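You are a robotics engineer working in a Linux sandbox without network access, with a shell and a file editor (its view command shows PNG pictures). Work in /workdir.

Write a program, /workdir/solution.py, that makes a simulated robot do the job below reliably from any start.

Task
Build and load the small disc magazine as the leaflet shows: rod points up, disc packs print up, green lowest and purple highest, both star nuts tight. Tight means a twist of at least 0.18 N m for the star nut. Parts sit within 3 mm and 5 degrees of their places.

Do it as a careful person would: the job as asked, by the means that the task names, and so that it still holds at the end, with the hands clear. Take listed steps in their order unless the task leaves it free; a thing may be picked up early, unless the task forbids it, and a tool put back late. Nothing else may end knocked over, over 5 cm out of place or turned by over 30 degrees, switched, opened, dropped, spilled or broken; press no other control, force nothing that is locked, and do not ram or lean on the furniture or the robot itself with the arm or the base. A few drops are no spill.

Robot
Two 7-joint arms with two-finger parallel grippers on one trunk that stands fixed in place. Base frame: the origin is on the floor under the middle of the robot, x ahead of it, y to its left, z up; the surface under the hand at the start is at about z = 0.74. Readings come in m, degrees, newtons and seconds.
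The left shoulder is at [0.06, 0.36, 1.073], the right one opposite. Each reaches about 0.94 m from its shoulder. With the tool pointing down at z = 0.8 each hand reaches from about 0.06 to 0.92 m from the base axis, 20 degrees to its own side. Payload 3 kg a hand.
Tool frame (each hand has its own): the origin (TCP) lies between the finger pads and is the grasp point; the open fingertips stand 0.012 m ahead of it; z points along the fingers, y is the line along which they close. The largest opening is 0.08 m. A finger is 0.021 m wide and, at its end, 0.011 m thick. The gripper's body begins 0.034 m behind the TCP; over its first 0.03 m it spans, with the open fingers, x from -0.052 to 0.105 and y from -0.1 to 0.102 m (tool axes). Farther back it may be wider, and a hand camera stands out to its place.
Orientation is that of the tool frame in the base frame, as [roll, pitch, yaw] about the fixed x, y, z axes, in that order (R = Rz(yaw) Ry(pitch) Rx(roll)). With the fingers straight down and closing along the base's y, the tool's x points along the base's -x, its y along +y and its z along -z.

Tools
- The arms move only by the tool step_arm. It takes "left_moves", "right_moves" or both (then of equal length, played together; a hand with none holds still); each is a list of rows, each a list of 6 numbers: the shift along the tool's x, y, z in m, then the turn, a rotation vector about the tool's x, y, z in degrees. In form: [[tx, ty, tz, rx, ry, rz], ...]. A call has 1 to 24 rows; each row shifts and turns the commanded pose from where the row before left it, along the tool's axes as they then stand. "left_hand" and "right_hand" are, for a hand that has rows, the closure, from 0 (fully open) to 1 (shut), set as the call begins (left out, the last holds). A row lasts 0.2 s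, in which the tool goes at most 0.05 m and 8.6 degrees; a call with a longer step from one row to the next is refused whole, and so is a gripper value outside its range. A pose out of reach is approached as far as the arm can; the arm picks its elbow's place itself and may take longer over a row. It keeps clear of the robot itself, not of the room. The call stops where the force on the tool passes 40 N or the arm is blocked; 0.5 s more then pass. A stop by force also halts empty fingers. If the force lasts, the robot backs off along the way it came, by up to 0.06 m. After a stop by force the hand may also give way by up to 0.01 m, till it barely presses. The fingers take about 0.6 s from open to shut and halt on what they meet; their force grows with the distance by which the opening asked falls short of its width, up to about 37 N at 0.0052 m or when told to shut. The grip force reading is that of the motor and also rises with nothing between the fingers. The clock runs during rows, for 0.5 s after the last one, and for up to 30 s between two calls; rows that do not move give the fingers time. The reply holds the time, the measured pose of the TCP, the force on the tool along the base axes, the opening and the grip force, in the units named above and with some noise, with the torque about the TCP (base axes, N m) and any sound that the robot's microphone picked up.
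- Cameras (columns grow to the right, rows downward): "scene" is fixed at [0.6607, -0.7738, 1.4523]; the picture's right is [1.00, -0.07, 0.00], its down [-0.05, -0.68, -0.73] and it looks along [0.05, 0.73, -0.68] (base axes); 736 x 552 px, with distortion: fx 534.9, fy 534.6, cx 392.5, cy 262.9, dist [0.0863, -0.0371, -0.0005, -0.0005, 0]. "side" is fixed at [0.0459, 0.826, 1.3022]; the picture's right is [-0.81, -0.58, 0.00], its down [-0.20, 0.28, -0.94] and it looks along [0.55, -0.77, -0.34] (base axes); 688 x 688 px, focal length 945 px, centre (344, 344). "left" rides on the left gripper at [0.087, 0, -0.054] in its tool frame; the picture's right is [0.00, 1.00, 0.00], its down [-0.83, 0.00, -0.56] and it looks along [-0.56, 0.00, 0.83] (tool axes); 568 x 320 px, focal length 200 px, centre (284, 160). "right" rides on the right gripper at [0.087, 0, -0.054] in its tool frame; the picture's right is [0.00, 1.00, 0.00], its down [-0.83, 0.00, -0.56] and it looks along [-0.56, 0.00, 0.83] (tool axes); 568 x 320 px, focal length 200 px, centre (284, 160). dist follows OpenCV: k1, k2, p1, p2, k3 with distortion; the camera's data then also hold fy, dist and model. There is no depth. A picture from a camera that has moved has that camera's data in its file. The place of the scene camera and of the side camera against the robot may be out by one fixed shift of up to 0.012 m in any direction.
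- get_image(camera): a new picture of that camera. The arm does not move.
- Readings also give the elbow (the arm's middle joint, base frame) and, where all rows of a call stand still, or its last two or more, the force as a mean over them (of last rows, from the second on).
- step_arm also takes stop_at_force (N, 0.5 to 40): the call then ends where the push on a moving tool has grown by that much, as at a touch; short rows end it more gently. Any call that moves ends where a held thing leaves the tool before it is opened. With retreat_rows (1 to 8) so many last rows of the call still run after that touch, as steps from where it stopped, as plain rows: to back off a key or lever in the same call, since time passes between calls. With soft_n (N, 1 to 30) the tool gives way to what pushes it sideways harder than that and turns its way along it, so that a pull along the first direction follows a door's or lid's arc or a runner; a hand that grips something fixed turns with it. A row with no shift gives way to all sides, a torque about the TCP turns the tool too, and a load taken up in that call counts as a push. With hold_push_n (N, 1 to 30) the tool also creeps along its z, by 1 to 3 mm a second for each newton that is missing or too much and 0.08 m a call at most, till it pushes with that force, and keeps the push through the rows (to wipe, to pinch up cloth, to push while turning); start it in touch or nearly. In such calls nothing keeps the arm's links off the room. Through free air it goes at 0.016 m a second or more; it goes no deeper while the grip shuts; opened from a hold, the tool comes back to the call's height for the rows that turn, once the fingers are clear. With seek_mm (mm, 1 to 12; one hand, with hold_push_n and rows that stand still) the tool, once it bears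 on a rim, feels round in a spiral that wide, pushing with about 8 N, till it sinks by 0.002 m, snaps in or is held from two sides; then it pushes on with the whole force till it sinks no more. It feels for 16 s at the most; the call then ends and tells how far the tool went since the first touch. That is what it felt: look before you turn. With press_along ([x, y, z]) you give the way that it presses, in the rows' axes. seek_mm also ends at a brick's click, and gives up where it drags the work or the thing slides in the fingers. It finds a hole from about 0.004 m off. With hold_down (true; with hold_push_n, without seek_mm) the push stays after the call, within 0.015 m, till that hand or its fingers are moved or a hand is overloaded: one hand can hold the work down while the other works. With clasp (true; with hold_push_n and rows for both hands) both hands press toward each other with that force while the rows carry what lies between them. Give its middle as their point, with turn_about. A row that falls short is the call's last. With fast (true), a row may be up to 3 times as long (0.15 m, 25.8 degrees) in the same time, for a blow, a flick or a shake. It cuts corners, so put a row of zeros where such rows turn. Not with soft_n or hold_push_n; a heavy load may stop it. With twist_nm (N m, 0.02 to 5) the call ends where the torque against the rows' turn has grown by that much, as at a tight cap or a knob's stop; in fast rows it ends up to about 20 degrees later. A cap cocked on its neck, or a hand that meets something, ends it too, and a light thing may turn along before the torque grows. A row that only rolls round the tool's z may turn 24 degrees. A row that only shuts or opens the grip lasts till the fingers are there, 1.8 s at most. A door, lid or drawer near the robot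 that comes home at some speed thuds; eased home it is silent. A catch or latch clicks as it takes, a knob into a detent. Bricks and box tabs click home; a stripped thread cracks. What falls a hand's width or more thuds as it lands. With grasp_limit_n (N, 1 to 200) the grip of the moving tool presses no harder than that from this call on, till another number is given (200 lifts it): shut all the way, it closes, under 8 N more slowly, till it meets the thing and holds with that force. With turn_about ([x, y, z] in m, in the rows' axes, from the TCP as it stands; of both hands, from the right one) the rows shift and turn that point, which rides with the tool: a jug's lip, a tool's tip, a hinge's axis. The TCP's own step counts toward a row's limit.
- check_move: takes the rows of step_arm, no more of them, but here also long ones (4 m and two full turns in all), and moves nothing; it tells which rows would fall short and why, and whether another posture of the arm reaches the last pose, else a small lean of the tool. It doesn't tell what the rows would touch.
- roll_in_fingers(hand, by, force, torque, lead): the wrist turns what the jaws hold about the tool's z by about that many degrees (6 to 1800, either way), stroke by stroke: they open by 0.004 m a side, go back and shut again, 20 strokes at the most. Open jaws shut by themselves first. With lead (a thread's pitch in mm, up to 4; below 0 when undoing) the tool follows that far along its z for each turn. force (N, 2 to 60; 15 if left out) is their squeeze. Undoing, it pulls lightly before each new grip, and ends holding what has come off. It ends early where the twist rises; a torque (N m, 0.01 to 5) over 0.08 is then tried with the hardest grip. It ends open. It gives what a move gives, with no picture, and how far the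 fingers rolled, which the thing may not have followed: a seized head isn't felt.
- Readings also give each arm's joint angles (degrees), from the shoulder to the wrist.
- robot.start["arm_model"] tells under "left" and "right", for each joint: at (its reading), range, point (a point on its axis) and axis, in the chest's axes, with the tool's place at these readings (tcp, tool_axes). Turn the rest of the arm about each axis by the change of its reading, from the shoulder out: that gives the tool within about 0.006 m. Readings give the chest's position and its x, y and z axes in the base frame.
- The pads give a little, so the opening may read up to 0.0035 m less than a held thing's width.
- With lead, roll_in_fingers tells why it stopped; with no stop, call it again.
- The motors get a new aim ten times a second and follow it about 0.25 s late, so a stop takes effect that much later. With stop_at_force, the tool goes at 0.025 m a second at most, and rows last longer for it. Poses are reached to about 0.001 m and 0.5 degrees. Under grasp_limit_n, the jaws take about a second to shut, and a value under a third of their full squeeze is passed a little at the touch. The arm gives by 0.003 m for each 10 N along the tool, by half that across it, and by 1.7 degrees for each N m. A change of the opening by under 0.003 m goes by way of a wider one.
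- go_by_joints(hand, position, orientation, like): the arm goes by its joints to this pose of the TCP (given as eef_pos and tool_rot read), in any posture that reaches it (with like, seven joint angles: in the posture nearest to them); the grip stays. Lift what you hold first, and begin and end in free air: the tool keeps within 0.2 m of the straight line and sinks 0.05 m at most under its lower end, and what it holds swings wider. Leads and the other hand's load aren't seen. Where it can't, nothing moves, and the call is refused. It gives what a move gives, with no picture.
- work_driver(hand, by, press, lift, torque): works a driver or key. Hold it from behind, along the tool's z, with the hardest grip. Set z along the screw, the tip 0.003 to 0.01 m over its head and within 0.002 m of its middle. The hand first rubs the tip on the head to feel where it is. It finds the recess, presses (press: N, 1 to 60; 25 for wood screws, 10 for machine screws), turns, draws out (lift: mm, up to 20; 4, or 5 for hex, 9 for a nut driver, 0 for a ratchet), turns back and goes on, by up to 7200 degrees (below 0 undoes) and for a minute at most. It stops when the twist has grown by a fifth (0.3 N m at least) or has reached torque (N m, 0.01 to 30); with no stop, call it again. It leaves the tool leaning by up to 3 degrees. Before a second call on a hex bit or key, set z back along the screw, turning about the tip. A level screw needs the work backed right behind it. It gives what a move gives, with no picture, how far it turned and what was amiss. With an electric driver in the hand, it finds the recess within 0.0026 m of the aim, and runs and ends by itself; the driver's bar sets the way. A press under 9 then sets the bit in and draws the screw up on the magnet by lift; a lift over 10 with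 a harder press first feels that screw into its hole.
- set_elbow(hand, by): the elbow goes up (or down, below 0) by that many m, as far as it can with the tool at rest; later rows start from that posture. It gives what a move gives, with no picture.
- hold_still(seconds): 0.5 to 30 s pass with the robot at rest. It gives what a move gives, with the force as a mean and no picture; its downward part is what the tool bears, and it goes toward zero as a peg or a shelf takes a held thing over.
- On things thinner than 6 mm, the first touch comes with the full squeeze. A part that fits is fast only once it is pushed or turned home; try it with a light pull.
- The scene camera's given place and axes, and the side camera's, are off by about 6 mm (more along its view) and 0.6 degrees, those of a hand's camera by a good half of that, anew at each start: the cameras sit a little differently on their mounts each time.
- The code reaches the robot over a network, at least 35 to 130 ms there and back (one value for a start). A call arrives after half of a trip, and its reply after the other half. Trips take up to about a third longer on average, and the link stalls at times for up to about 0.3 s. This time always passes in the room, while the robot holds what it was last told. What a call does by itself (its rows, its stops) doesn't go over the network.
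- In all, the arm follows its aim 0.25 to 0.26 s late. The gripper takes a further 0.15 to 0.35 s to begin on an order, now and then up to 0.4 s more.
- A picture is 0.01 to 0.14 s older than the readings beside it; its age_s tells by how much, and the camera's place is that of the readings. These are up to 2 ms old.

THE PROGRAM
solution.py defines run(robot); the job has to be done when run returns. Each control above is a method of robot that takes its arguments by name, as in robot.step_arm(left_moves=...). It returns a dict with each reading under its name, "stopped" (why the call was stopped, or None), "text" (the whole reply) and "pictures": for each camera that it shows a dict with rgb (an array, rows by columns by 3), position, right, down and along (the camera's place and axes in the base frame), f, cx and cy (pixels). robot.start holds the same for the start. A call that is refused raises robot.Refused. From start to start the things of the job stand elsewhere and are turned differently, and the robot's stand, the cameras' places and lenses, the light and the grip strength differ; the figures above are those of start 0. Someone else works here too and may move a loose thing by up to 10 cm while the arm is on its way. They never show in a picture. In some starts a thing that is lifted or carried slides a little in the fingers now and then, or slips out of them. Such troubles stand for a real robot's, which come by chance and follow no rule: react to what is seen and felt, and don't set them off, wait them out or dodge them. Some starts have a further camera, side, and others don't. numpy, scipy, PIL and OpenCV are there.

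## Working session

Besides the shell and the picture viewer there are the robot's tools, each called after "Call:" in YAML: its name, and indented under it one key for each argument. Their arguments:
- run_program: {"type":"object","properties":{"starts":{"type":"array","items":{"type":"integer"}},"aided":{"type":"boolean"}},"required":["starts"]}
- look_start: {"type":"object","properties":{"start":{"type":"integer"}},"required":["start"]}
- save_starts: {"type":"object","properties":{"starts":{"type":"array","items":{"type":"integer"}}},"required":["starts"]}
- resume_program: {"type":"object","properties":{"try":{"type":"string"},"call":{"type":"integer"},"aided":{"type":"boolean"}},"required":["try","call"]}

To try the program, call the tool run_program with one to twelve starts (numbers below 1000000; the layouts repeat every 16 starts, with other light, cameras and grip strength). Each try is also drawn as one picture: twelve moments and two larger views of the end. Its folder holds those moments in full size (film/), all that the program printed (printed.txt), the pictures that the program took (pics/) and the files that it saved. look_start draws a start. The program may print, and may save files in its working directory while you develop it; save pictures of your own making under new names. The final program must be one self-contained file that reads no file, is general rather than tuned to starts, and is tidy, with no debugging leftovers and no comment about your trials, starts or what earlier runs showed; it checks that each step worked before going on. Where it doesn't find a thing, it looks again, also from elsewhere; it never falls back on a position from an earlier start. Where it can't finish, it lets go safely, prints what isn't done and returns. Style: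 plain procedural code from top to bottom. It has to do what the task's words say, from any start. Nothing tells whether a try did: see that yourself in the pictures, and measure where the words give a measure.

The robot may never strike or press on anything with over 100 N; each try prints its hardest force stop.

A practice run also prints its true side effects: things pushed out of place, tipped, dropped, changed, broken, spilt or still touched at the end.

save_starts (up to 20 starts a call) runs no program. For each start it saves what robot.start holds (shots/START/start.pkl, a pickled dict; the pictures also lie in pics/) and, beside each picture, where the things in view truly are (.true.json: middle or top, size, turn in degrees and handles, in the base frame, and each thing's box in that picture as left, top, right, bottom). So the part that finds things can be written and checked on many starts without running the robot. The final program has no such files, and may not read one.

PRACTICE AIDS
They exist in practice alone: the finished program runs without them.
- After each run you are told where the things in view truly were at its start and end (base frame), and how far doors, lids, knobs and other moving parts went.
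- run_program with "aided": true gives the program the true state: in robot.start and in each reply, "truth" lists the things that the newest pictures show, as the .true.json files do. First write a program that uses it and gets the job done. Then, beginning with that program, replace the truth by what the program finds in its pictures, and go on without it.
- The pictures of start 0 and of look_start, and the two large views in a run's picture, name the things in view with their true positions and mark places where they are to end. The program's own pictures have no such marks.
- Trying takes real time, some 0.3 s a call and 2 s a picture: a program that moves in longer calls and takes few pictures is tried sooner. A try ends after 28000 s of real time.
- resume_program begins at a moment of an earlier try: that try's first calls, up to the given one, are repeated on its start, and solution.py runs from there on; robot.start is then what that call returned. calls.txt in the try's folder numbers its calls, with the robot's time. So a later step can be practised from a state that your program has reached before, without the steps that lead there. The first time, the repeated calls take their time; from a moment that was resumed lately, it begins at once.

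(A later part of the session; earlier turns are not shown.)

```bash
cd /workdir && cat p1.py p2.py
```

```text
"""Builds and loads the small disc magazine: lift cylinder, lift plate, four guide rods,
the green, red and purple disc packs, the ring plate and two star nuts."""
import cv2
import numpy as np
from scipy.spatial.transform import Rotation

# ---------------------------------------------------------------- the robot

HANDS = {"left": 1, "right": -1}
ARM, WRIST_OFFSET, HAND_LENGTH = 0.716, 0.088, 0.207
OPEN = 0.08
STILL = [0.0] * 6

# ---------------------------------------------------------------- the parts

TABLE = 0.74
ROD_HOLES = [(x, y) for x in (-0.018, 0.018) for y in (-0.0255, 0.0255)]
POSTS = [(0, -0.052), (0, 0.052)]
BLOCK_HOLES = [(x, 0) for x in (-0.069, -0.023, 0.023, 0.069)]
PACKS = ("green", "red", "purple")

# How the colour changes across an outline, from outside to inside; ANY takes every change.
LIGHT, DARK, ANY = (0.4, 0.4, 0.4), (-0.4, -0.4, -0.4), (0, 0, 0)
PALE, BLUE, YELLOW, GREEN, RED, PURPLE = (-0.3, 0, 1), (-1, 0, 1), (1, 0, -1), (-1, 1, 0), (1, -1, 0), (0, -1, 1)

# Each part is a list of upright prisms: x, y, half length, half width, corner radius, foot, top, edge colour.
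# A prism without height is an outline on a flat face.
SHAPES = {
    "base": [(0, 0, 0.0497, 0.0897, 0.004, 0.0005, 0.007, DARK), (0, 0, 0.0341, 0.0662, 0.004, 0.0272, 0.0272, LIGHT),
             (0, 0, 0.0133, 0.0133, 0.0133, 0.0265, 0.0265, DARK)]
            + [(x, y, 0.0054, 0.0054, 0.0054, 0.0267, 0.0267, DARK) for x, y in ROD_HOLES]
            + [(x, y, 0.007, 0.007, 0.007, 0.07, 0.105, ANY) for x, y in POSTS]
            + [(x, y, 0.0027, 0.0027, 0.0027, 0.105, 0.1205, ANY) for x, y in POSTS],
    "block": [(0, 0, 0.095, 0.03, 0.004, 0.0274, 0.0274, PALE)],
    "rod": [(0, 0, 0.005, 0.005, 0.005, 0.02, 0.098, ANY), (0, 0, 0.003, 0.003, 0.003, 0.106, 0.106, None)],
    "cylinder": [(0, 0, 0.0125, 0.0125, 0.0125, 0.001, 0.034, BLUE), (0, 0, 0.0089, 0.0089, 0.0089, 0.0355, 0.0355, YELLOW),
                 (0, 0, 0.004, 0.004, 0.004, 0.049, 0.049, None)],
    "plate": [(0, 0, 0.0245, 0.0245, 0.0245, 0.0128, 0.0128, PALE), (0, 0, 0.0048, 0.0048, 0.0048, 0.0134, 0.0134, DARK)],
    "green": [(0, 0, 0.0246, 0.0246, 0.0246, 0.0006, 0.0143, GREEN)],
    "red": [(0, 0, 0.0246, 0.0246, 0.0246, 0.0006, 0.0143, RED)],
    "purple": [(0, 0, 0.0246, 0.0246, 0.0246, 0.0006, 0.0143, PURPLE)],
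    "ring": [(0, 0, 0.0286, 0.0656, 0.008, 0, 0.0091, DARK)],
    "nut": [(0, 0, 0.0135, 0.0135, 0.0135, 0.0065, 0.0172, RED), (0, 0, 0.0032, 0.0032, 0.0032, 0.0172, 0.0172, DARK)],
}

# Colours as log(red / green) and log(blue / green), taken against the wood of the table.
HUES = {"wood": (0, 0), "grey": (-0.15, 0.29), "blue": (-0.32, 0.78), "green": (-0.68, -0.04),
        "red": (0.75, 0.24), "purple": (0.16, 0.83), "orange": (0.48, -0.34)}

state = {}


def call(name, **arguments):
    reply = getattr(state["robot"], name)(**arguments)
    if "left_eef_pos" in reply:
        state["reading"] = reply
    return reply


def reading(hand, name):
    return state["reading"][hand + "_" + name]


# ---------------------------------------------------------------- geometry

def wrap(angle):
    return (angle + 180) % 360 - 180


def upright(x, y, z=0.0, yaw=0.0):
    """The 4 x 4 frame of an upright thing; a part's origin is the middle of its underside."""
    frame = np.eye(4)
    frame[:3, :3] = Rotation.from_euler("z", yaw, degrees=True).as_matrix()
    frame[:3, 3] = x, y, z
    return frame


def heading(frame):
    return np.degrees(np.arctan2(frame[1, 0], frame[0, 0]))


def carried(frame, points):
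    return np.asarray(points) @ frame[:3, :3].T + frame[:3, 3]


def tool_axes(poses):
    """Rotations of tool poses [x, y, z, roll, pitch, yaw]; with zero angles the fingers point straight down."""
    angles = np.asarray(poses, float)[..., 3:] * [1, -1, 1] + [180, 0, 180]
    return Rotation.from_euler("xyz", angles.reshape(-1, 3), degrees=True).as_matrix().reshape(angles.shape + (3,))


def tool_frame(tool):
    frame = upright(*tool[:3])
    frame[:3, :3] = tool_axes(tool)
    return frame


def shoulder(hand):
    return np.add(state["robot"].start["chest position"], state["robot"].start["arm_model"][hand]["point"][0])


def bearing(hand, places):
    away = np.asarray(places)[..., :2] - shoulder(hand)[:2]
    return np.degrees(np.arctan2(away[..., 1], away[..., 0]))


def unwound(hand, poses, last_joint=-45):
    """The same poses with the yaw on the turn that puts the last joint nearest to the given angle."""
    poses = np.array(poses, float)
    middle = bearing(hand, poses) + HANDS[hand] * last_joint
    poses[..., 5] = middle + wrap(poses[..., 5] - middle)
    return poses


def pose(hand):
    roll, pitch, yaw = reading(hand, "tool_rot")
    return unwound(hand, [*reading(hand, "eef_pos"), wrap(roll - 180), -pitch, yaw - 180], reading(hand, "joint angles")[6])


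def wrist(hand, poses):
    axis = tool_axes(poses)[..., 2]
    flange = np.asarray(poses)[..., :3] - HAND_LENGTH * axis
    out = flange - shoulder(hand)
    out -= axis * np.sum(out * axis, -1, keepdims=True)
    return flange - WRIST_OFFSET * out / np.linalg.norm(out, axis=-1, keepdims=True)


def spare_reach(hand, poses):
    return ARM - np.linalg.norm(wrist(hand, poses) - shoulder(hand), axis=-1)


def within_reach(hand, poses, spare):
    """The poses, drawn in toward the shoulder where the arm is too short for them."""
    poses = np.array(poses, float)
    toward = np.radians(bearing(hand, poses))
    for _ in range(3):
        short = np.maximum(spare - spare_reach(hand, poses), 0)
        poses[..., 0] -= short * np.cos(toward)
        poses[..., 1] -= short * np.sin(toward)
    return poses


# ---------------------------------------------------------------- pictures

def finger_corners(width):
    return [np.array([(x, side * (width / 2 + out), z) for x in (-0.0105, 0.0105)
                      for out, z in ((0, 0.012), (0.011, 0.012), (0, -0.034), (0.026, -0.034))]) for side in (-1, 1)]


def lens(view):
    """Place, axes and zoom of a view's camera, corrected by what is known of its mount."""
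    mount = state["mounts"].get(view["camera"], np.zeros(7))
    return (view["position"] + view["axes"] @ mount[:3],
            view["axes"] @ Rotation.from_rotvec(mount[3:6]).as_matrix(), 1 + mount[6])


def project(view, points):
    eye, axes, zoom = lens(view)
    local = (points - eye) @ axes
    flat = local[..., :2] / np.maximum(local[..., 2:], 1e-3)
    square = np.minimum(np.sum(flat ** 2, -1, keepdims=True), 1)
    return view["centre"] + zoom * view["focal"] * flat * (1 + view["dist"][0] * square + view["dist"][1] * square ** 2)


def sample(image, pixels, method=cv2.INTER_LINEAR):
    return cv2.remap(image, np.float32(np.clip(pixels, -9, 9999)), None, method)


def as_view(camera, picture):
    rgb = np.float32(picture["rgb"])
    logs = np.log(rgb + 8)
    hue = (logs[..., [0, 2]] - logs[..., 1:2]).reshape(-1, 2)
    warm = (np.abs(hue[:, 0] - 0.18) < 0.17) & (np.abs(hue[:, 1] + 0.36) < 0.2)
    view = {"camera": camera, "maps": {}, "rgb": cv2.GaussianBlur(rgb, (0, 0), 0.7), "position": np.array(picture["position"]),
            "axes": Rotation.from_matrix(np.c_[picture["right"], picture["down"], picture["along"]]).as_matrix(),
            "focal": np.array([picture["f"], picture.get("fy", picture["f"])]), "dist": picture.get("dist", (0, 0)),
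            "centre": np.array([picture["cx"], picture["cy"]]) - 0.5,
            "wood": np.median(logs.reshape(-1, 3)[warm] if warm.any() else logs.reshape(-1, 3), axis=0)}
    clear = np.zeros(rgb.shape[:2], np.uint8)
    clear[2:-2, 2:-2] = 1
    if camera in HANDS:
        clear[-20:] = 0
        for corners in finger_corners(reading(camera, "width")):
            hull = cv2.convexHull(np.int32(project(view, carried(tool_frame(pose(camera)), corners))))
            cv2.fillPoly(clear, [hull], 0)
            cv2.polylines(clear, [hull], True, 0, 6 if camera in state["mounts"] else 30)
    view["clear"] = np.float32(clear)
    return view


def look(camera):
    return as_view(camera, call("get_image", camera=camera)["pictures"][camera])


# ---------------------------------------------------------------- finding parts roughly, by colour and size

CELL = 0.003
MAP_X, MAP_Y = np.meshgrid(np.arange(0.42, 1.12, CELL), np.arange(-0.78, 0.78, CELL), indexing="ij")

# For each part: its colour, the height at which that is mapped, the turns to try and the least score.
SEARCH = {"base": ("black", 0.007, range(-90, 90, 6), 0.45), "block": ("grey", 0.02, range(0, 180, 6), 0.5),
          "ring": ("black", 0.007, range(0, 180, 6), 0.5), "plate": ("grey", 0.011, [0], 0.55),
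          "cylinder": ("blue", 0.02, [0], 0.2), "nut": ("orange", 0.013, [0], 0.35),
          **{colour: (colour, 0.011, [0], 0.35) for colour in PACKS}}


def outside(x, y, half_x, half_y, radius):
    """Signed distance from the outline of a rounded rectangle."""
    x, y = np.abs(x) - half_x + radius, np.abs(y) - half_y + radius
    return np.hypot(np.maximum(x, 0), np.maximum(y, 0)) + np.minimum(np.maximum(x, y), 0) - radius


def colour_maps(view, height):
    """The view as seen from straight above at that height over the table, as one mask for each colour."""
    pixels = project(view, np.dstack([MAP_X, MAP_Y, np.full_like(MAP_X, TABLE + height)]))
    logs = np.log(sample(view["rgb"], pixels) + 8) - view["wood"]
    hue = logs[..., [0, 2]] - logs[..., 1:2]
    nearest = np.argmin([np.sum((hue - colour) ** 2, -1) for colour in HUES.values()], axis=0)
    clear = sample(view["clear"], pixels) > 0.5
    black = (logs.mean(-1) < -0.75) & (nearest < 2)
    maps = {name: clear & ~black & (nearest == index) for index, name in enumerate(HUES)}
    return {name: np.float32(mask) for name, mask in dict(maps, black=clear & black, clear=clear).items()}


def stencils(kind, yaw):
    """Weights that score a part's colour against its surroundings, and the band around the part."""
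    size = SHAPES[kind][0][2:5]
    cells = int((np.hypot(*size[:2]) + 0.016) / CELL)
    across, along = np.mgrid[-cells:cells + 1, -cells:cells + 1] * CELL
    x, y, _ = np.moveaxis(np.dstack([across, along, 0 * along]) @ upright(0, 0, 0, yaw)[:3, :3], -1, 0)
    edge = outside(x, y, *size)
    body, band = edge < -0.001, (edge > 0.004) & (edge < 0.016)
    core = {"base": outside(x, y, 0.0343, 0.0663, 0), "ring": np.hypot(x, y) - 0.021}.get(kind)
    if core is None:
        weights = body / body.sum() - band / band.sum()
    else:
        body, hole = body & (core > 0.002), core < -0.005
        weights = body / body.sum() - 0.6 * band / band.sum() - 0.6 * hole / hole.sum()
    return np.float32(weights), np.float32(band / band.sum())


def candidates(kind, view):
    """The likeliest places of a part on the table in one view, as (score, frame)."""
    colour, height, yaws, least = SEARCH[kind]
    if height not in view["maps"]:
        view["maps"][height] = colour_maps(view, height)
    maps = view["maps"][height]
    scores = np.array([cv2.filter2D(maps[colour], -1, stencils(kind, yaw)[0], borderType=cv2.BORDER_CONSTANT) for yaw in yaws])
    best, found = scores.max(0), []
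    for _ in range(8):
        cell = np.unravel_index(best.argmax(), best.shape)
        if best[cell] < least:
            break
        yaw = yaws[scores[:, cell[0], cell[1]].argmax()]
        band = stencils(kind, yaw)[1]
        wood = np.sum(band * cv2.getRectSubPix(maps["wood"], band.shape, (float(cell[1]), float(cell[0]))))
        if wood > 0.2:
            found.append((best[cell] + 0.2 * wood, upright(MAP_X[cell], MAP_Y[cell], TABLE, yaw)))
        best[np.hypot(MAP_X - MAP_X[cell], MAP_Y - MAP_Y[cell]) < 1.7 * max(SHAPES[kind][0][2:4])] = 0
    return found


# ---------------------------------------------------------------- fitting a part's outline to a picture

def rim(half_x, half_y, radius):
    """Points and outward normals along a rounded rectangle."""
    angles = np.linspace(0, 2 * np.pi, int(18 + 1000 * radius), endpoint=False)
    normals = np.c_[np.cos(angles), np.sin(angles)]
    if radius == half_x == half_y:
        return normals * radius, normals
    points, normals = [], []
    for side in (-1, 1):
        points += [(side * half_x, y) for y in np.linspace(-1, 1, int(600 * half_y)) * (half_y - radius)]
        normals += [(side, 0)] * (len(points) - len(normals))
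        points += [(x, side * half_y) for x in np.linspace(-1, 1, int(600 * half_x)) * (half_x - radius)]
        normals += [(0, side)] * (len(points) - len(normals))
    return np.array(points), np.array(normals, float)


def outline(kind, eye):
    """Rows of point, outward normal, tangent and edge colour for a part seen from eye, in the part's frame."""
    rows = []
    for x, y, half_x, half_y, radius, foot, top, colour in (prism for prism in SHAPES[kind] if prism[-1]):
        points, normals = rim(half_x, half_y, radius)
        points = points + (x, y)
        facing = np.sum(normals * (eye[:2] - points), axis=1) > 0
        heights = np.where(facing == (eye[2] > top), foot, top)
        rows += [[*point, height, *normal, 0, -normal[1], normal[0], 0, *colour] for point, height, normal in zip(points, heights, normals)]
        sight = eye[:2] - (x, y)
        if half_x == radius and top - foot > 0.011 and np.hypot(*sight) > 2 * radius:
            for side in (-1, 1):
                angle = np.arctan2(sight[1], sight[0]) + side * np.arccos(radius / np.hypot(*sight))
                rows += [[x + radius * np.cos(angle), y + radius * np.sin(angle), height, np.cos(angle), np.sin(angle), 0, 0, 0, 1, *colour]
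                         for height in np.arange(foot + 0.002, top - 0.001, 0.003)]
    return np.array(rows)


def edge_profiles(kind, frame, view, span):
    """Outline points, their pixels, the ways across the outline, and the edge strength up to span pixels from it."""
    rows = outline(kind, carried(np.linalg.inv(frame), lens(view)[0]))
    rows = rows[sample(view["clear"], project(view, carried(frame, rows[None, :, :3])))[0] > 0.5]
    if len(rows) < 8:
        return None
    pixels = project(view, carried(frame, rows[:, :3]))
    outward, along = (project(view, carried(frame, rows[:, :3] + 1e-4 * rows[:, k:k + 3])) - pixels for k in (3, 6))
    across = along[:, ::-1] * (-1, 1) / np.linalg.norm(along, axis=1, keepdims=True)
    across *= np.sign(np.sum(across * outward, axis=1, keepdims=True))
    steps = np.arange(-4 * span - 2, 4 * span + 3) / 4
    colours = sample(view["rgb"], pixels[:, None] + across[:, None] * steps[:, None], cv2.INTER_CUBIC)
    change = (colours[:, :-4] - colours[:, 4:]) * 100 / np.exp(view["wood"].mean())
    strength = np.where(rows[:, 9:].any(1)[:, None], np.sum(change * rows[:, None, 9:], -1), 0.6 * np.linalg.norm(change, axis=-1))
    return rows[:, :3], pixels, across, strength


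def matches(kind, frame, view, span):
    """The edges found near the outline: view, part points, pixels, ways across and the share of points that lie on one."""
    profiles = edge_profiles(kind, frame, view, span)
    if profiles is None:
        return view, np.zeros((0, 3)), np.zeros((0, 2)), np.zeros((0, 2)), 0.0
    points, pixels, across, strength = profiles
    peak = np.clip(strength.argmax(1), 1, strength.shape[1] - 2)
    before, top, after = (strength[np.arange(len(peak)), peak + k] for k in (-1, 0, 1))
    offset = (peak + 0.5 * (before - after) / np.minimum(before - 2 * top + after, -1e-6)) / 4 - span
    good = (top > 2.5) & (top >= before) & (top >= after)
    return view, points[good], (pixels + across * offset[:, None])[good], across[good], np.mean(good & (np.abs(offset) < 1.2))


def slopes(view, points, across, pivot):
    """How far edge points move across the outline, in pixels, for each shift and turn about the pivot."""
    pixels = project(view, points)
    shift = np.stack([np.sum((project(view, points + 1e-5 * axis) - pixels) * across, 1) / 1e-5 for axis in np.eye(3)], axis=1)
    return np.c_[shift, np.cross(points - pivot, shift)]


def displaced(frame, twist):
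    frame = frame.copy()
    frame[:3, :3] = Rotation.from_rotvec(twist[3:]).as_matrix() @ frame[:3, :3]
    frame[:3, 3] += twist[:3]
    return frame


def adjust(frame, sights, freedom, cameras=()):
    """Moves the frame along the twists in freedom, and the mounts of the given cameras, onto the matched edges."""
    spread = np.array([0.005] * 3 + [0.008] * 3 + [0.003])
    for _ in range(5):
        design, misses = [], []
        for view, points, found, across, _ in sights:
            points = carried(frame, points)
            pixels = project(view, points)
            eye, axes, _ = lens(view)
            seen = slopes(view, points, across, eye)
            mount = np.c_[-seen[:, :3] @ axes, -seen[:, 3:] @ axes, np.sum((pixels - view["centre"]) * across, 1)] * spread
            design.append(np.hstack([slopes(view, points, across, frame[:3, 3]) @ freedom.T]
                                    + [mount * (view["camera"] == camera) for camera in cameras]))
            misses.append(np.sum((found - pixels) * across, 1))
        design, misses = np.vstack(design), np.concatenate(misses)
        if not len(misses):
            break
        weighted = design.T / (0.25 + misses ** 2 * min(1, 0.25 / np.median(misses ** 2 + 1e-6)))
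        so_far = np.concatenate([np.zeros(len(freedom))] + [state["mounts"][camera] / spread for camera in cameras])
        step = np.linalg.solve(weighted @ design + np.eye(len(so_far)), weighted @ misses - so_far)
        frame = displaced(frame, step[:len(freedom)] @ freedom)
        for camera, change in zip(cameras, step[len(freedom):].reshape(-1, 7)):
            state["mounts"][camera] += change * spread
    return frame


def on_table(kind):
    """The ways in which a part can move on the table, as twists of a likely size."""
    turns = SHAPES[kind][0][2] != SHAPES[kind][0][3]
    return np.diag([0.01, 0.01, 0, 0, 0, 0.1 * turns])[[0, 1, 5]]


def fit(kind, frame, view, freedom, search=0.6):
    """The frame near the given one at which the part's outline lies on edges, and the share of it that does."""
    span = 14
    profiles = edge_profiles(kind, frame, view, span)
    if profiles is None:
        return frame, 0.0
    points, _, across, strength = profiles
    strength = np.sqrt(np.clip(cv2.blur(np.float32(strength), (5, 1)), 0, 30))
    strength[:, [0, -1]] = 0
    steps = np.linspace(-search, search, 25)
    trials = np.stack(np.meshgrid(steps, steps, steps[::3] * freedom[2].any()), -1).reshape(-1, 3) @ freedom[:3]
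    moves = np.clip(trials @ slopes(view, carried(frame, points), across, frame[:3, 3]).T, -span, span)
    frame = displaced(frame, trials[strength[np.arange(len(points)), np.int32(4 * (moves + span) + 0.5)].sum(1).argmax()])
    for span in (3, 2, 2):
        frame = adjust(frame, [matches(kind, frame, view, span)], freedom)
    return frame, matches(kind, frame, view, 2)[-1]
```

```bash
cd /workdir && cat p3.py p4.py
```

```text
# ---------------------------------------------------------------- moving

TRAVEL_HEIGHT = 0.93


def rows_along(way):
    axes = tool_axes(way)
    shifts = np.einsum("nij,ni->nj", axes[:-1], np.diff(way[:, :3], axis=0))
    turns = Rotation.from_matrix(axes[:-1].transpose(0, 2, 1) @ axes[1:]).as_rotvec(degrees=True)
    return np.c_[shifts, turns].tolist()


def move(hand, goal, step=0.04, rest=2, **options):
    """Moves the tool along a line, bent inward where that would be out of reach. False if the move was stopped."""
    way = np.linspace(pose(hand), unwound(hand, goal), 60)
    way[1:-1] = within_reach(hand, way[1:-1], min(0.02, *spare_reach(hand, way[[0, -1]])) - 0.002)
    change = np.diff(way, axis=0)
    effort = np.maximum(np.linalg.norm(change[:, :3], axis=1) / step, np.abs(change[:, 3:]).sum(1) / 8)
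    effort = np.r_[0, np.cumsum(effort + 1e-9)]
    marks = np.linspace(0, effort[-1], int(effort[-1]) + 2)
    rows = rows_along(np.column_stack([np.interp(marks, effort, column) for column in way.T])) + [STILL] * rest
    for first in range(0, len(rows), 24):
        if call("step_arm", **{hand + "_moves": rows[first:first + 24]}, **options)["stopped"]:
            return False
    return True


def at_height(tool, z):
    return np.r_[tool[:2], z, tool[3:]]


def set_jaws(hand, width):
    call("step_arm", **{hand + "_moves": [STILL], hand + "_hand": float(np.clip(1 - width / OPEN, 0, 1))})


def settle(hand, tool, point=(0, 0, 0), tolerance=0.0003):
    """Works off the error that a move leaves, so that a point riding with the tool is where that pose would put it."""
    goal = carried(tool_frame(tool), point)
    for gain in (1, 0.7, 0.7, 0.7, 0.7):
        now = pose(hand)
        error = unwound(hand, tool) - now
        if np.abs(error[3:]).max() < 0.45:
            error = np.r_[goal - carried(tool_frame(now), point), 0, 0, 0]
            if np.hypot(*error[:2]) < tolerance and abs(error[2]) < 0.0012:
                return True
        if np.linalg.norm(error[:3]) > 0.012 or not move(hand, now + gain * error):
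            return False
    return np.hypot(*(goal - carried(tool_frame(pose(hand)), point))[:2]) < 0.002


def feel_down(hand, z, force=4, step=0.005):
    """Lowers the tool to that height, or till it touches something. True if it touched."""
    return not move(hand, at_height(pose(hand), z), step, 0, stop_at_force=force)


def rise(hand, z=TRAVEL_HEIGHT):
    """Lifts the tool straight up, slowly at first. False if the move was stopped."""
    if pose(hand)[2] > z - 0.02:
        return True
    return (move(hand, at_height(pose(hand), pose(hand)[2] + 0.02), 0.007, 0)
            and move(hand, within_reach(hand, at_height(pose(hand), z), 0), 0.025, 0))


def park(hand):
    goal = np.array([0.5, 0.42 * HANDS[hand], 1.05, 0, 0, 0])
    if np.linalg.norm(pose(hand)[:3] - goal[:3]) > 0.03:
        rise(hand)
        move(hand, goal, rest=0)


def travel(hand, goal, **options):
    """Goes over everything on the table to a pose high above it; the other hand makes way. False if stopped."""
    other = "left" if hand == "right" else "right"
    if HANDS[other] * (pose(other)[1] - goal[1]) < 0.45 or HANDS[other] * pose(other)[1] < 0.25:
        park(other)
    return rise(hand, min(goal[2], TRAVEL_HEIGHT)) and move(hand, goal, **options)


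def look_from(hand, goal):
    rise(hand, min(goal[2], TRAVEL_HEIGHT))
    travel(hand, within_reach(hand, goal, 0.005), **{hand + "_hand": 0.0})
    return look(hand)


# ---------------------------------------------------------------- knowing where things are

LOOSE = ("block", "ring", *PACKS, "plate", "cylinder", "nut 1", "nut 2")
RODS = ("rod 1", "rod 2", "rod 3", "rod 4")


def kind_of(name):
    return name.split()[0]


def covers(name, frame, point):
    x, y, _ = carried(np.linalg.inv(frame), point)
    return outside(x, y, *SHAPES[kind_of(name)][0][2:5]) < 0.006


def note(name, frame):
    """Records where a thing is; the rods that still stand in the block go with it."""
    state["things"][name] = frame
    if name == "block":
        for rod, (x, y) in zip(RODS, BLOCK_HOLES):
            if rod not in state["fitted"]:
                state["things"][rod] = frame @ upright(x, y, 0.008)


def best_find(name, views):
    """Where the views show a part that is not one of the other known things, or None."""
    kind, finds = kind_of(name), []
    for view in views:
        for score, frame in candidates(kind, view)[:4]:
            frame, support = fit(kind, frame, view, on_table(kind), 1.0)
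            taken = any(covers(other, place, frame[:3, 3]) for other, place in state["things"].items()
                        if other != name and (name != "block" or other not in RODS))
            if support > 0.5 and score + support > SEARCH[kind][3] + 0.85 and not taken:
                finds.append((score + support - np.linalg.norm(frame[:2, 3] - view["position"][:2]) / 2, frame))
    if not finds:
        return None
    frame = max(finds, key=lambda find: find[0])[1]
    if name == "block" and name in state["things"] and frame[:2, 0] @ state["things"][name][:2, 0] < 0:
        frame = frame @ upright(0, 0, 0, 180)
    return frame


def survey(x=0.64, pitch=2):
    stops = (("left", 0.40), ("left", 0.12), ("right", -0.44), ("right", -0.16))
    return [look_from(hand, [x, y, 1.03, 0, pitch, 0]) for hand, y in stops]


def calibrate(hand, base, views):
    """Looks at the base from several sides, and so finds the mount of the hand's camera and the base as that arm sees it."""
    views = [view for view in views if view["camera"] == hand]
    for turn, pitch, z in ((60, 0, 0.92), (0, -20, 0.93), (-15, 0, 0.9), (-90, 0, 0.9), (-170, 20, 0.92), (-90, 0, 0.98)):
        goal = np.array([*base[:2, 3], z, 0, pitch, bearing(hand, base[:3, 3]) + HANDS[hand] * turn])
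        goal[:2] -= tool_axes(goal)[:2, 2] * (z - TABLE - 0.03) + (0.1 * (z > 0.95), 0)
        views.append(look_from(hand, goal))
    state["mounts"][hand] = np.zeros(7)
    fits = [fit("base", base, view, on_table("base"), 1.5) for view in views]
    sights = [matches("base", frame, view, 2) for (frame, support), view in zip(fits, views) if support > 0.5]
    for _ in range(4):
        if len(sights) < 4:
            raise RuntimeError("the %s hand's pictures of the base do not agree" % hand)
        base = adjust(base, sights, on_table("base"), [hand])
        sights = [sight for sight in (matches("base", base, view, 2) for view in views) if sight[-1] > 0.4]
    state["bases"][hand] = state["things"]["base"] = base
    print("DBG base", hand, base[:3, 3].round(4), round(heading(base), 2), [round(float(sight[-1]), 2) for sight in sights], (state["mounts"][hand] * 1000).round(1))


def map_table(views):
    """Notes where bare wood is seen, and where it ends at the foot of the leaflet."""
    wood = np.max([colour_maps(view, 0.0)["wood"] for view in views], axis=0)
    state["bare"] = cv2.distanceTransform(np.uint8(wood), cv2.DIST_L2, 5) * CELL
    blocked = cv2.morphologyEx(1 - wood, cv2.MORPH_OPEN, np.ones((25, 25), np.uint8)) > 0
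    edge = np.where(blocked & (MAP_X > 0.86) & (np.abs(MAP_Y) < 0.55), MAP_X, MAP_X.max()).min(0)
    state["far edge"] = cv2.erode(edge[None], np.ones((1, 21), np.uint8))[0]


def find(names, views):
    """Finds the loose parts in the views; for those that are not found there, it looks again from elsewhere."""
    for name in names:
        state["things"].pop(name, None)
    for other_look in ((0.64, 2), (0.74, -12), (0.58, 14), None):
        for name in names:
            frame = None if name in state["things"] else best_find(name, views)
            if frame is not None:
                note(name, frame)
        missing = [name for name in names if name not in state["things"]]
        if not missing:
            return
        views = survey(*other_look) if other_look else []
    raise RuntimeError("not found: " + ", ".join(missing))


def find_everything():
    views = survey()
    find(["base"], views)
    for hand in HANDS:
        calibrate(hand, state["things"]["base"], views)
    for view in views:
        view["maps"].clear()
    map_table(views)
    find(LOOSE, views)


def measure(name, view):
    """Checks in a view that a loose part is about where it was thought to be, and notes its exact place."""
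    if name in RODS:
        return measure("block", view) and matches("rod", state["things"][name], view, 3)[-1] > 0.35
    frame, support = fit(kind_of(name), state["things"][name], view, on_table(kind_of(name)))
    print("DBG measure", name, ((frame - state["things"][name])[:2, 3] * 1000).round(1), round(support, 2))
    if support > 0.45:
        note(name, frame)
    return support > 0.45
```

```bash
cd /workdir && cat p5.py p6.py
```

```text
# ---------------------------------------------------------------- choosing how to hold and place a part

# Width across the fingers and height of the fingertips over the part's foot: to fit a part, and to shift it.
FITTING_GRIP = {"cylinder": (0.008, 0.0385), "plate": (0.05, 0.005), "rod": (0.01, 0.078), "ring": (0.058, 0.0025),
                "nut": (0.03, 0.0075), **{colour: (0.05, 0.006) for colour in PACKS}}
SHIFTING_GRIP = {**FITTING_GRIP, "cylinder": (0.026, 0.018), "nut": (0.03, 0.006), **{colour: (0.05, 0.004) for colour in PACKS}}
GAP = 0.004


def ball_box(low, high, radius):
    """Balls (x, y, z, radius) that line the inside of a box."""
    ranges = [np.linspace(a + radius, b - radius, int((b - a - 2 * radius) / (1.4 * radius)) + 2) for a, b in zip(low, high)]
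    grid = np.stack(np.meshgrid(*ranges), -1).reshape(-1, 3)
    grid = grid[((grid == grid.min(0)) | (grid == grid.max(0))).any(1)]
    return np.c_[grid, np.full(len(grid), radius)]


BODY = np.vstack([ball_box((-0.031, -0.1, -0.075), (0.031, 0.102, -0.034), 0.007),
                  ball_box((-0.052, -0.016, -0.09), (-0.03, 0.016, -0.045), 0.006),
                  ball_box((0.075, -0.0135, -0.085), (0.11, 0.0135, -0.048), 0.006),
                  np.linspace((0.03, 0, -0.095, 0.007), (0.085, 0, -0.064, 0.007), 8),
                  [(0, 0.054, -0.0795, 0.0557), (0, -0.054, -0.085, 0.055), (0, 0, -0.078, 0.042), (0, 0.04, -0.148, 0.04)],
                  np.linspace((0, 0, -0.12, 0.048), (0, 0, -0.24, 0.055), 5)])
FINGER = np.array([(x, out, z, 0.003) for x in np.linspace(-0.0075, 0.0075, 4) for z in np.linspace(0.009, -0.034, 9)
                   for out in (0.003, 0.009 + 0.33 * (0.009 - z))])


def obstacles(without=()):
    """Rows of x, y, cosine and sine of the turn, half length, half width, corner radius and top for all known things."""
    return np.array([[*carried(frame, (x, y, 0))[:2], frame[0, 0], frame[1, 0], *np.add(size, 0.0004), frame[2, 3] + top + 0.0007]
                     for name, frame in state["things"].items() if name not in without
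                     for x, y, *size, _, top, _ in SHAPES[kind_of(name)]])


def distances(points, prisms):
    """Distance of each point (columns) from each prism (rows)."""
    x, y, cos, sin, half_x, half_y, radius, top = prisms.T[:, :, None]
    x, y = points[:, 0] - x, points[:, 1] - y
    side, above = outside(cos * x + sin * y, cos * y - sin * x, half_x, half_y, radius), points[:, 2] - top
    return np.where((side > 0) & (above > 0), np.hypot(side, above), np.maximum(side, above))


def room(hand, tool, width, prisms):
    """The least distance of hand, wrist and forearm from the things on the table and from the leaflet."""
    finger = FINGER + (0, width / 2, 0, 0)
    balls = np.vstack([finger, finger * (1, -1, 1, 1), BODY])
    balls[:, :3] = carried(tool_frame(tool), balls[:, :3])
    joint = wrist(hand, tool)
    back = (shoulder(hand) - joint) / ARM
    sideways = np.array([-back[1], back[0], 0])
    balls = np.vstack([balls] + [[*(joint + along * back + out * sideways + (0, 0, along / 10)), 0.055]
                                 for along in (0, 0.06, 0.12, 0.18) for out in (-0.05, 0, 0.05)])
    x, y, z, radius = balls.T
    leaflet = 0.85 * (np.interp(y, MAP_Y[0], state["far edge"]) - x) + 0.5 * (z - TABLE) - radius - 0.005
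    table = (z - radius - TABLE)[2 * len(FINGER):] - 0.004
    balls = balls[z - radius < prisms[:, -1].max() + 0.02]
    things = distances(balls, prisms) - balls[:, 3]
    return min(things.min(initial=0.02), leaflet.min(), table.min())


def as_poses(hand, frames):
    roll, pitch, yaw = Rotation.from_matrix(frames[:, :3, :3]).as_euler("xyz", degrees=True).T
    return unwound(hand, np.c_[frames[:, :3, 3], wrap(roll - 180), -pitch, yaw - 180])


def easiest(hand, frames, width, prisms, least_room):
    """Of these tool frames, the one with most room, reach and wrist travel to spare, as (ease, pose, index); or None."""
    poses = as_poses(hand, np.array(frames))
    spare = spare_reach(hand, poses)
    wound = np.abs(HANDS[hand] * (poses[:, 5] - bearing(hand, poses)) + 45)
    comfort = np.minimum(spare, 0.025) / 0.04 - 0.4 * (wound / 145) ** 3
    best = None
    for index in np.argsort(-comfort):
        if best and best[0] >= comfort[index] + 1:
            break
        if spare[index] > 0 and wound[index] < 145:
            free = room(hand, poses[index], width, prisms)
            ease = comfort[index] + min(free / 0.008, 1)
            if free > least_room and (best is None or ease > best[0]):
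                best = ease, poses[index], index
    return best


def turns_of(kind, frame):
    """All the frames in which a part lies the same way."""
    return [frame @ upright(0, 0, 0, yaw) for yaw in range(0, 360, 180 if kind == "ring" else 5)]


def grips(kind, fitting):
    """Ways to hold an upright part, plainest first, as (awkwardness, tool frame in the part's frame, width)."""
    width, tips = (FITTING_GRIP if fitting else SHIFTING_GRIP)[kind]
    ways = []
    for pitch in range(-45, 46, 5):
        tilt = np.radians(abs(pitch))
        z = tips + 0.012 * np.cos(tilt) + 0.0105 * np.sin(tilt)
        shifts = (0,) if fitting else (-0.04, -0.02, 0, 0.02, 0.04) if kind == "ring" else (-0.006, 0, 0.006)
        for shift in shifts:
            for roll in (0,) if fitting else (-6, 0, 6):
                grip = upright(0, 0, 0, 90) @ tool_frame([shift, 0, z, roll, pitch, 0])
                ways.append((abs(pitch) / 40 + abs(shift) / max(shifts[-1], 0.001) / 2 + abs(roll) / 8, grip, width))
    return sorted(ways, key=lambda way: way[0])


def levelled(grip):
    """The grip as it is once the pads have squared the part between them."""
    grip = grip.copy()
    grip[:3, :3] = grip[:3, :3] @ Rotation.from_euler("x", -np.arctan2(grip[2, 1], -grip[2, 2])).as_matrix()
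    return grip


def plan_move(name, goals, fitting):
    """The easiest way to take a part from where it is to one of the goal frames, or None."""
    kind, prisms, best = kind_of(name), obstacles([name]), None
    starts = turns_of(kind, state["things"][name])
    for awkward, grip, width in grips(kind, fitting):
        if best and best["ease"] > 3.25 - awkward:
            break
        for hand in HANDS:
            take = easiest(hand, [start @ grip for start in starts], width + 2 * GAP, prisms, 0.002)
            put = take and easiest(hand, [goal @ levelled(grip) for goal in goals], width + 2 * GAP, prisms, 0.001)
            if put and (best is None or take[0] + put[0] - awkward > best["ease"]):
                best = {"ease": take[0] + put[0] - awkward, "hand": hand, "width": width,
                        "take": take[1], "put": put[1], "goal": goals[put[2]]}
    return best


# ---------------------------------------------------------------- taking a part and putting it down

def approach(hand, tool, width, prisms, height):
    """Comes down from above to that height over a pose, feeling its way where the hand has little room."""
    lift = height
    while tool[2] + lift < pose(hand)[2] - 0.01 and room(hand, at_height(tool, tool[2] + lift), width, prisms) < 0.012:
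        lift += 0.01
    if not move(hand, at_height(tool, tool[2] + lift), 0.025):
        return False
    return lift == height or settle(hand, at_height(tool, tool[2] + lift), tolerance=0.0008) and not feel_down(hand, tool[2] + height)


def look_again(name, view):
    """Finds a part that is no longer where it was."""
    name = "block" if name in RODS else name
    frame = best_find(name, [view])
    if frame is not None:
        note(name, frame)
    else:
        find([name], [look_from(view["camera"], at_height(pose(view["camera"]), 1.02))])


def take(name, plan):
    """Grips a part as planned and lifts it. Returns its frame in the tool's, or None if it has to be planned anew."""
    hand, width, planned = plan["hand"], plan["width"], state["things"][name]
    tool = plan["take"]
    view = look_from(hand, at_height(tool, TRAVEL_HEIGHT))
    if not measure(name, view):
        return look_again(name, view)
    if np.linalg.norm((state["things"][name] - planned)[:2, 3]) > 0.004:
        return None
    grip = np.linalg.inv(planned) @ tool_frame(tool)
    tool = as_poses(hand, (state["things"][name] @ grip)[None])[0]
    set_jaws(hand, width + 2 * GAP)
    if not approach(hand, tool, width + 2 * GAP, obstacles([name]), 0.035):
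        return None
    view = look(hand)
    if not measure(name, view):
        return look_again(name, look_from(hand, at_height(pose(hand), TRAVEL_HEIGHT)))
    tool = as_poses(hand, (state["things"][name] @ grip)[None])[0]
    if not settle(hand, at_height(tool, pose(hand)[2]), tolerance=0.0008) or feel_down(hand, tool[2] + 0.001, 5):
        print("DBG touched on the way down", pose(hand) - tool, state["reading"]["stopped"])
        return None
    settle(hand, tool, tolerance=0.0005)
    held = np.linalg.inv(levelled(np.linalg.inv(state["things"][name]) @ tool_frame(pose(hand))))
    held[1, 3] = 0
    set_jaws(hand, 0)
    print("DBG grip", name, reading(hand, "width"), (held[:3, 3] * 1000).round(1), (pose(hand) - tool).round(4))
    if abs(reading(hand, "width") - width + 0.0012) > 0.0035:
        set_jaws(hand, width + 2 * GAP)
        return None
    del state["things"][name]
    state["held"] = hand, name
    rise(hand, carrying_height(held))
    return held


def carrying_height(held):
    return max(TRAVEL_HEIGHT, 0.89 + np.linalg.norm(held[:3, 3]))


def lost(hand, name, width):
    """True if the part has left the fingers; then it is looked for."""
    if reading(hand, "width") > width - 0.006:
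        return False
    print("DBG LOST", name, state["reading"]["stopped"])
    state["held"] = None
    raise RuntimeError("lost " + name)


def let_go(hand, name, frame, width):
    set_jaws(hand, width + 2 * GAP)
    state["held"] = None
    note(name, frame)
    rise(hand)


def in_hand(hand, kind, held):
    view = look(hand)
    tool = tool_frame(pose(hand))
    freedom = np.array([[*0.005 * tool[:3, 0], 0, 0, 0], [*0.005 * tool[:3, 2], 0, 0, 0], [0, 0, 0, *0.05 * tool[:3, 1]]])
    frame, support = fit(kind, tool @ held, view, freedom)
    change = np.linalg.inv(tool) @ frame @ np.linalg.inv(held)
    print("DBG in hand", kind, ((np.linalg.inv(tool) @ frame - held)[:3, 3] * 1000).round(1), Rotation.from_matrix(change[:3, :3]).as_rotvec(degrees=True).round(1), round(support, 2), round(matches(kind, tool @ held, view, 2)[-1], 2))
    return held


def put_down(name, plan, held, goal):
    """Sets a held part down on the table."""
    hand, width = plan["hand"], plan["width"]
    tool = plan["put"]
    travel(hand, at_height(tool, carrying_height(held)))
    if lost(hand, name, width):
        return
    approach(hand, tool, width, obstacles(), 0.015)
    feel_down(hand, tool[2] - 0.01, 3, 0.003)
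    frame = tool_frame(pose(hand)) @ held
    let_go(hand, name, upright(*frame[:2, 3], TABLE, heading(frame)), width)


def staging_spots(name):
    """Free places on the table that both hands reach well, roomiest first."""
    prisms = obstacles([name])
    size = max(SHAPES[kind_of(name)][0][2:4])
    spots = np.stack([MAP_X, MAP_Y, np.full_like(MAP_X, TABLE), state["bare"]], -1)[::5, ::5].reshape(-1, 4)
    gaps = distances(spots, prisms)
    merit = np.minimum(gaps.min(0) - size, 0.05) + np.minimum(gaps[prisms[:, -1] > 0.8].min(0), 0.15) / 2 - np.abs(spots[:, 1]) / 10
    near = np.min([np.linalg.norm(spots[:, :2] - shoulder(hand)[:2], axis=1) for hand in HANDS], axis=0) < 0.74
    merit[(spots[:, 3] < min(size, 0.04) + 0.02) | (gaps.min(0) < size + 0.02) | ~near] = -np.inf
    chosen = []
    while len(chosen) < 8 and np.isfinite(merit.max()):
        chosen.append(spots[merit.argmax(), :3])
        merit[np.linalg.norm(spots[:, :3] - chosen[-1], axis=1) < 0.06] = -np.inf
    return chosen


def plan_with(changes, name, goals, fitting):
    """The plan that there would be with some things in other places, or gone."""
    things = state["things"]
    state["things"] = {key: frame for key, frame in {**things, **changes}.items() if frame is not None}
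    plan = plan_move(name, goals, fitting)
    state["things"] = things
    return plan


def plan_shift(name):
    """A plan that brings a part to a place on the table from which it can be fitted, or None."""
    for spot in staging_spots(name):
        goals = [upright(*spot, yaw) for yaw in range(0, 360, 30)]
        plan = plan_move(name, goals, False)
        if plan is None and spare_reach("left" if spot[1] < 0 else "right", [*spot, 0, 0, 0]) > 0.03:
            return None
        if plan and plan_with({name: plan["goal"]}, name, seat_goals(name), True):
            return plan
    return None


def shift(name):
    """Moves a part to a handier place. False if there is no way to."""
    for _ in range(6):
        plan = plan_shift(name)
        if plan is None:
            return False
        print("DBG shift", name, plan["hand"], round(plan["ease"], 2), plan["take"].round(3), plan["put"].round(3))
        held = take(name, plan)
        if held is not None:
            put_down(name, plan, held, plan["goal"])
            return True
    return False


# ---------------------------------------------------------------- fitting the parts

# Heights of a part's foot over the table: when it is seated, when it first meets the magazine,
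# and the most at which it is guided well enough to be let go.
SEATING = {"cylinder": (0.008, 0.0275, 0.015), "plate": (0.045, 0.057, 0.051), "rod": (0.008, 0.0275, 0.016),
           "green": (0.059, 0.114, 0.067), "red": (0.074, 0.114, 0.079), "purple": (0.089, 0.114, 0.093),
           "ring": (0.105, 0.122, 0.108), "nut": (0.115, 0.122, 0.124)}


def free_places(kind):
    """Where on the base a part of that kind is still missing."""
    places = {"rod": ROD_HOLES[::-1], "nut": POSTS}.get(kind, [(0, 0)])
    return [place for place in places if (kind, place) not in state["fitted"].values()]


def seat_goals(name, place=None):
    kind = kind_of(name)
    seated, _, guided = SEATING[kind]
    return turns_of(kind, state["things"]["base"] @ upright(*(place or free_places(kind)[0]), max(seated, guided - 0.003)))


def insert(name, plan, held, place):
    """Brings a held part over its place and lowers it in, feeling for the way where it bears on a rim. True if it went in."""
    hand, width, kind = plan["hand"], plan["width"], kind_of(name)
    seated, entry, guided = (TABLE + height for height in SEATING[kind])
    in_hand(hand, kind, held)
    travel(hand, within_reach(hand, at_height(plan["put"], carrying_height(held)), 0))
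    if lost(hand, name, width):
        return False
    seat = state["bases"][hand] @ upright(*place, seated - TABLE, heading(plan["goal"]) - heading(state["things"]["base"]))
    tool = as_poses(hand, (seat @ np.linalg.inv(held))[None])[0]
    prisms, lowest = obstacles(), tool[2] - 0.004
    while room(hand, at_height(tool, lowest), width + 2 * GAP, prisms) < 0.0005 and lowest < tool[2] + guided - seated - 0.002:
        lowest += 0.001
    approach(hand, tool, width, prisms, entry - seated + 0.008)
    held = in_hand(hand, kind, held)
    for attempt, (x, y) in enumerate([(0, 0)] + [(0.0005 * np.sqrt(k) * np.cos(2.4 * k), 0.0005 * np.sqrt(k) * np.sin(2.4 * k)) for k in range(1, 12)]):
        settle(hand, tool + (x, y, entry - seated + 0.003, 0, 0, 0), held[:3, 3])
        touched = feel_down(hand, lowest, 5, 0.003)
        foot = carried(tool_frame(pose(hand)), held[:3, 3])
        print("DBG lower", name, attempt, touched, ((foot - seat[:3, 3]) * 1000).round(1), "lowest", round((lowest - tool[2]) * 1000, 1), reading(hand, "contact_force"))
        if lost(hand, name, width):
            return False
        if foot[2] < guided:
            return True
        move(hand, at_height(pose(hand), tool[2] + entry - seated + 0.003), 0.01)
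    return False


def screw_down(hand):
    for _ in range(6):
        text = call("roll_in_fingers", hand=hand, by=1800, force=15, torque=0.25, lead=1.0)["text"]
        print("DBG roll", [line for line in text.split("\n") if not line.startswith(("left", "right", "chest"))], pose(hand).round(4))
        if "rose to the torque" in text:
            return True
    return False


def install(kind):
    """Fits one part of that kind."""
    for _ in range(10):
        names = [name for name in state["things"] if kind_of(name) == kind and name not in state["fitted"]]
        place = free_places(kind)[0]
        plans = [(plan_move(name, seat_goals(name, place), True), name) for name in names]
        plans = [(plan, name) for plan, name in plans if plan]
        if not plans:
            if not any(shift(name) for name in names):
                raise RuntimeError("no way was found to reach the " + kind)
            continue
        plan, name = max(plans, key=lambda choice: choice[0]["ease"])
        print("DBG plan", name, plan["hand"], round(plan["ease"], 2), plan["take"].round(3), plan["put"].round(3), "t", state["reading"]["time"])
        held = take(name, plan)
        if held is None:
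            continue
        hand = plan["hand"]
        if not insert(name, plan, held, place):
            raise RuntimeError("the %s does not go in" % kind)
        if kind == "nut" and not screw_down(hand):
            raise RuntimeError("a star nut does not get tight")
        state["fitted"][name] = kind, place
        let_go(hand, name, state["things"]["base"] @ upright(*place, SEATING[kind][0]), plan["width"])
        look(hand)
        return
    raise RuntimeError("the %s could not be picked up" % kind)


STEPS = ("cylinder", "plate", "rod", "rod", "rod", "rod", *PACKS, "ring", "nut", "nut")


def fetch_awkward_parts():
    """Shifts the parts that the growing magazine would put out of reach."""
    base = state["things"]["base"]
    built = {rod: base @ upright(*hole, SEATING["rod"][0]) for rod, hole in zip(RODS, ROD_HOLES)}
    for name in (*PACKS, "ring", "nut 1", "nut 2"):
        later = dict(built, ring=base @ upright(0, 0, SEATING["ring"][0])) if kind_of(name) == "nut" else built
        plan = plan_with(later, name, seat_goals(name), True)
        if plan is None or plan["ease"] < 1.2:
            shift(name)


def run(robot):
    state.clear()
    state.update(robot=robot, reading=robot.start, mounts={}, bases={}, things={}, fitted={}, held=None)
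    try:
        find_everything()
        fetch_awkward_parts()
        for kind in STEPS:
            install(kind)
        print("The magazine is built and loaded.")
    except RuntimeError as problem:
        print("Not finished:", problem)
    for hand in HANDS:
        park(hand)
```

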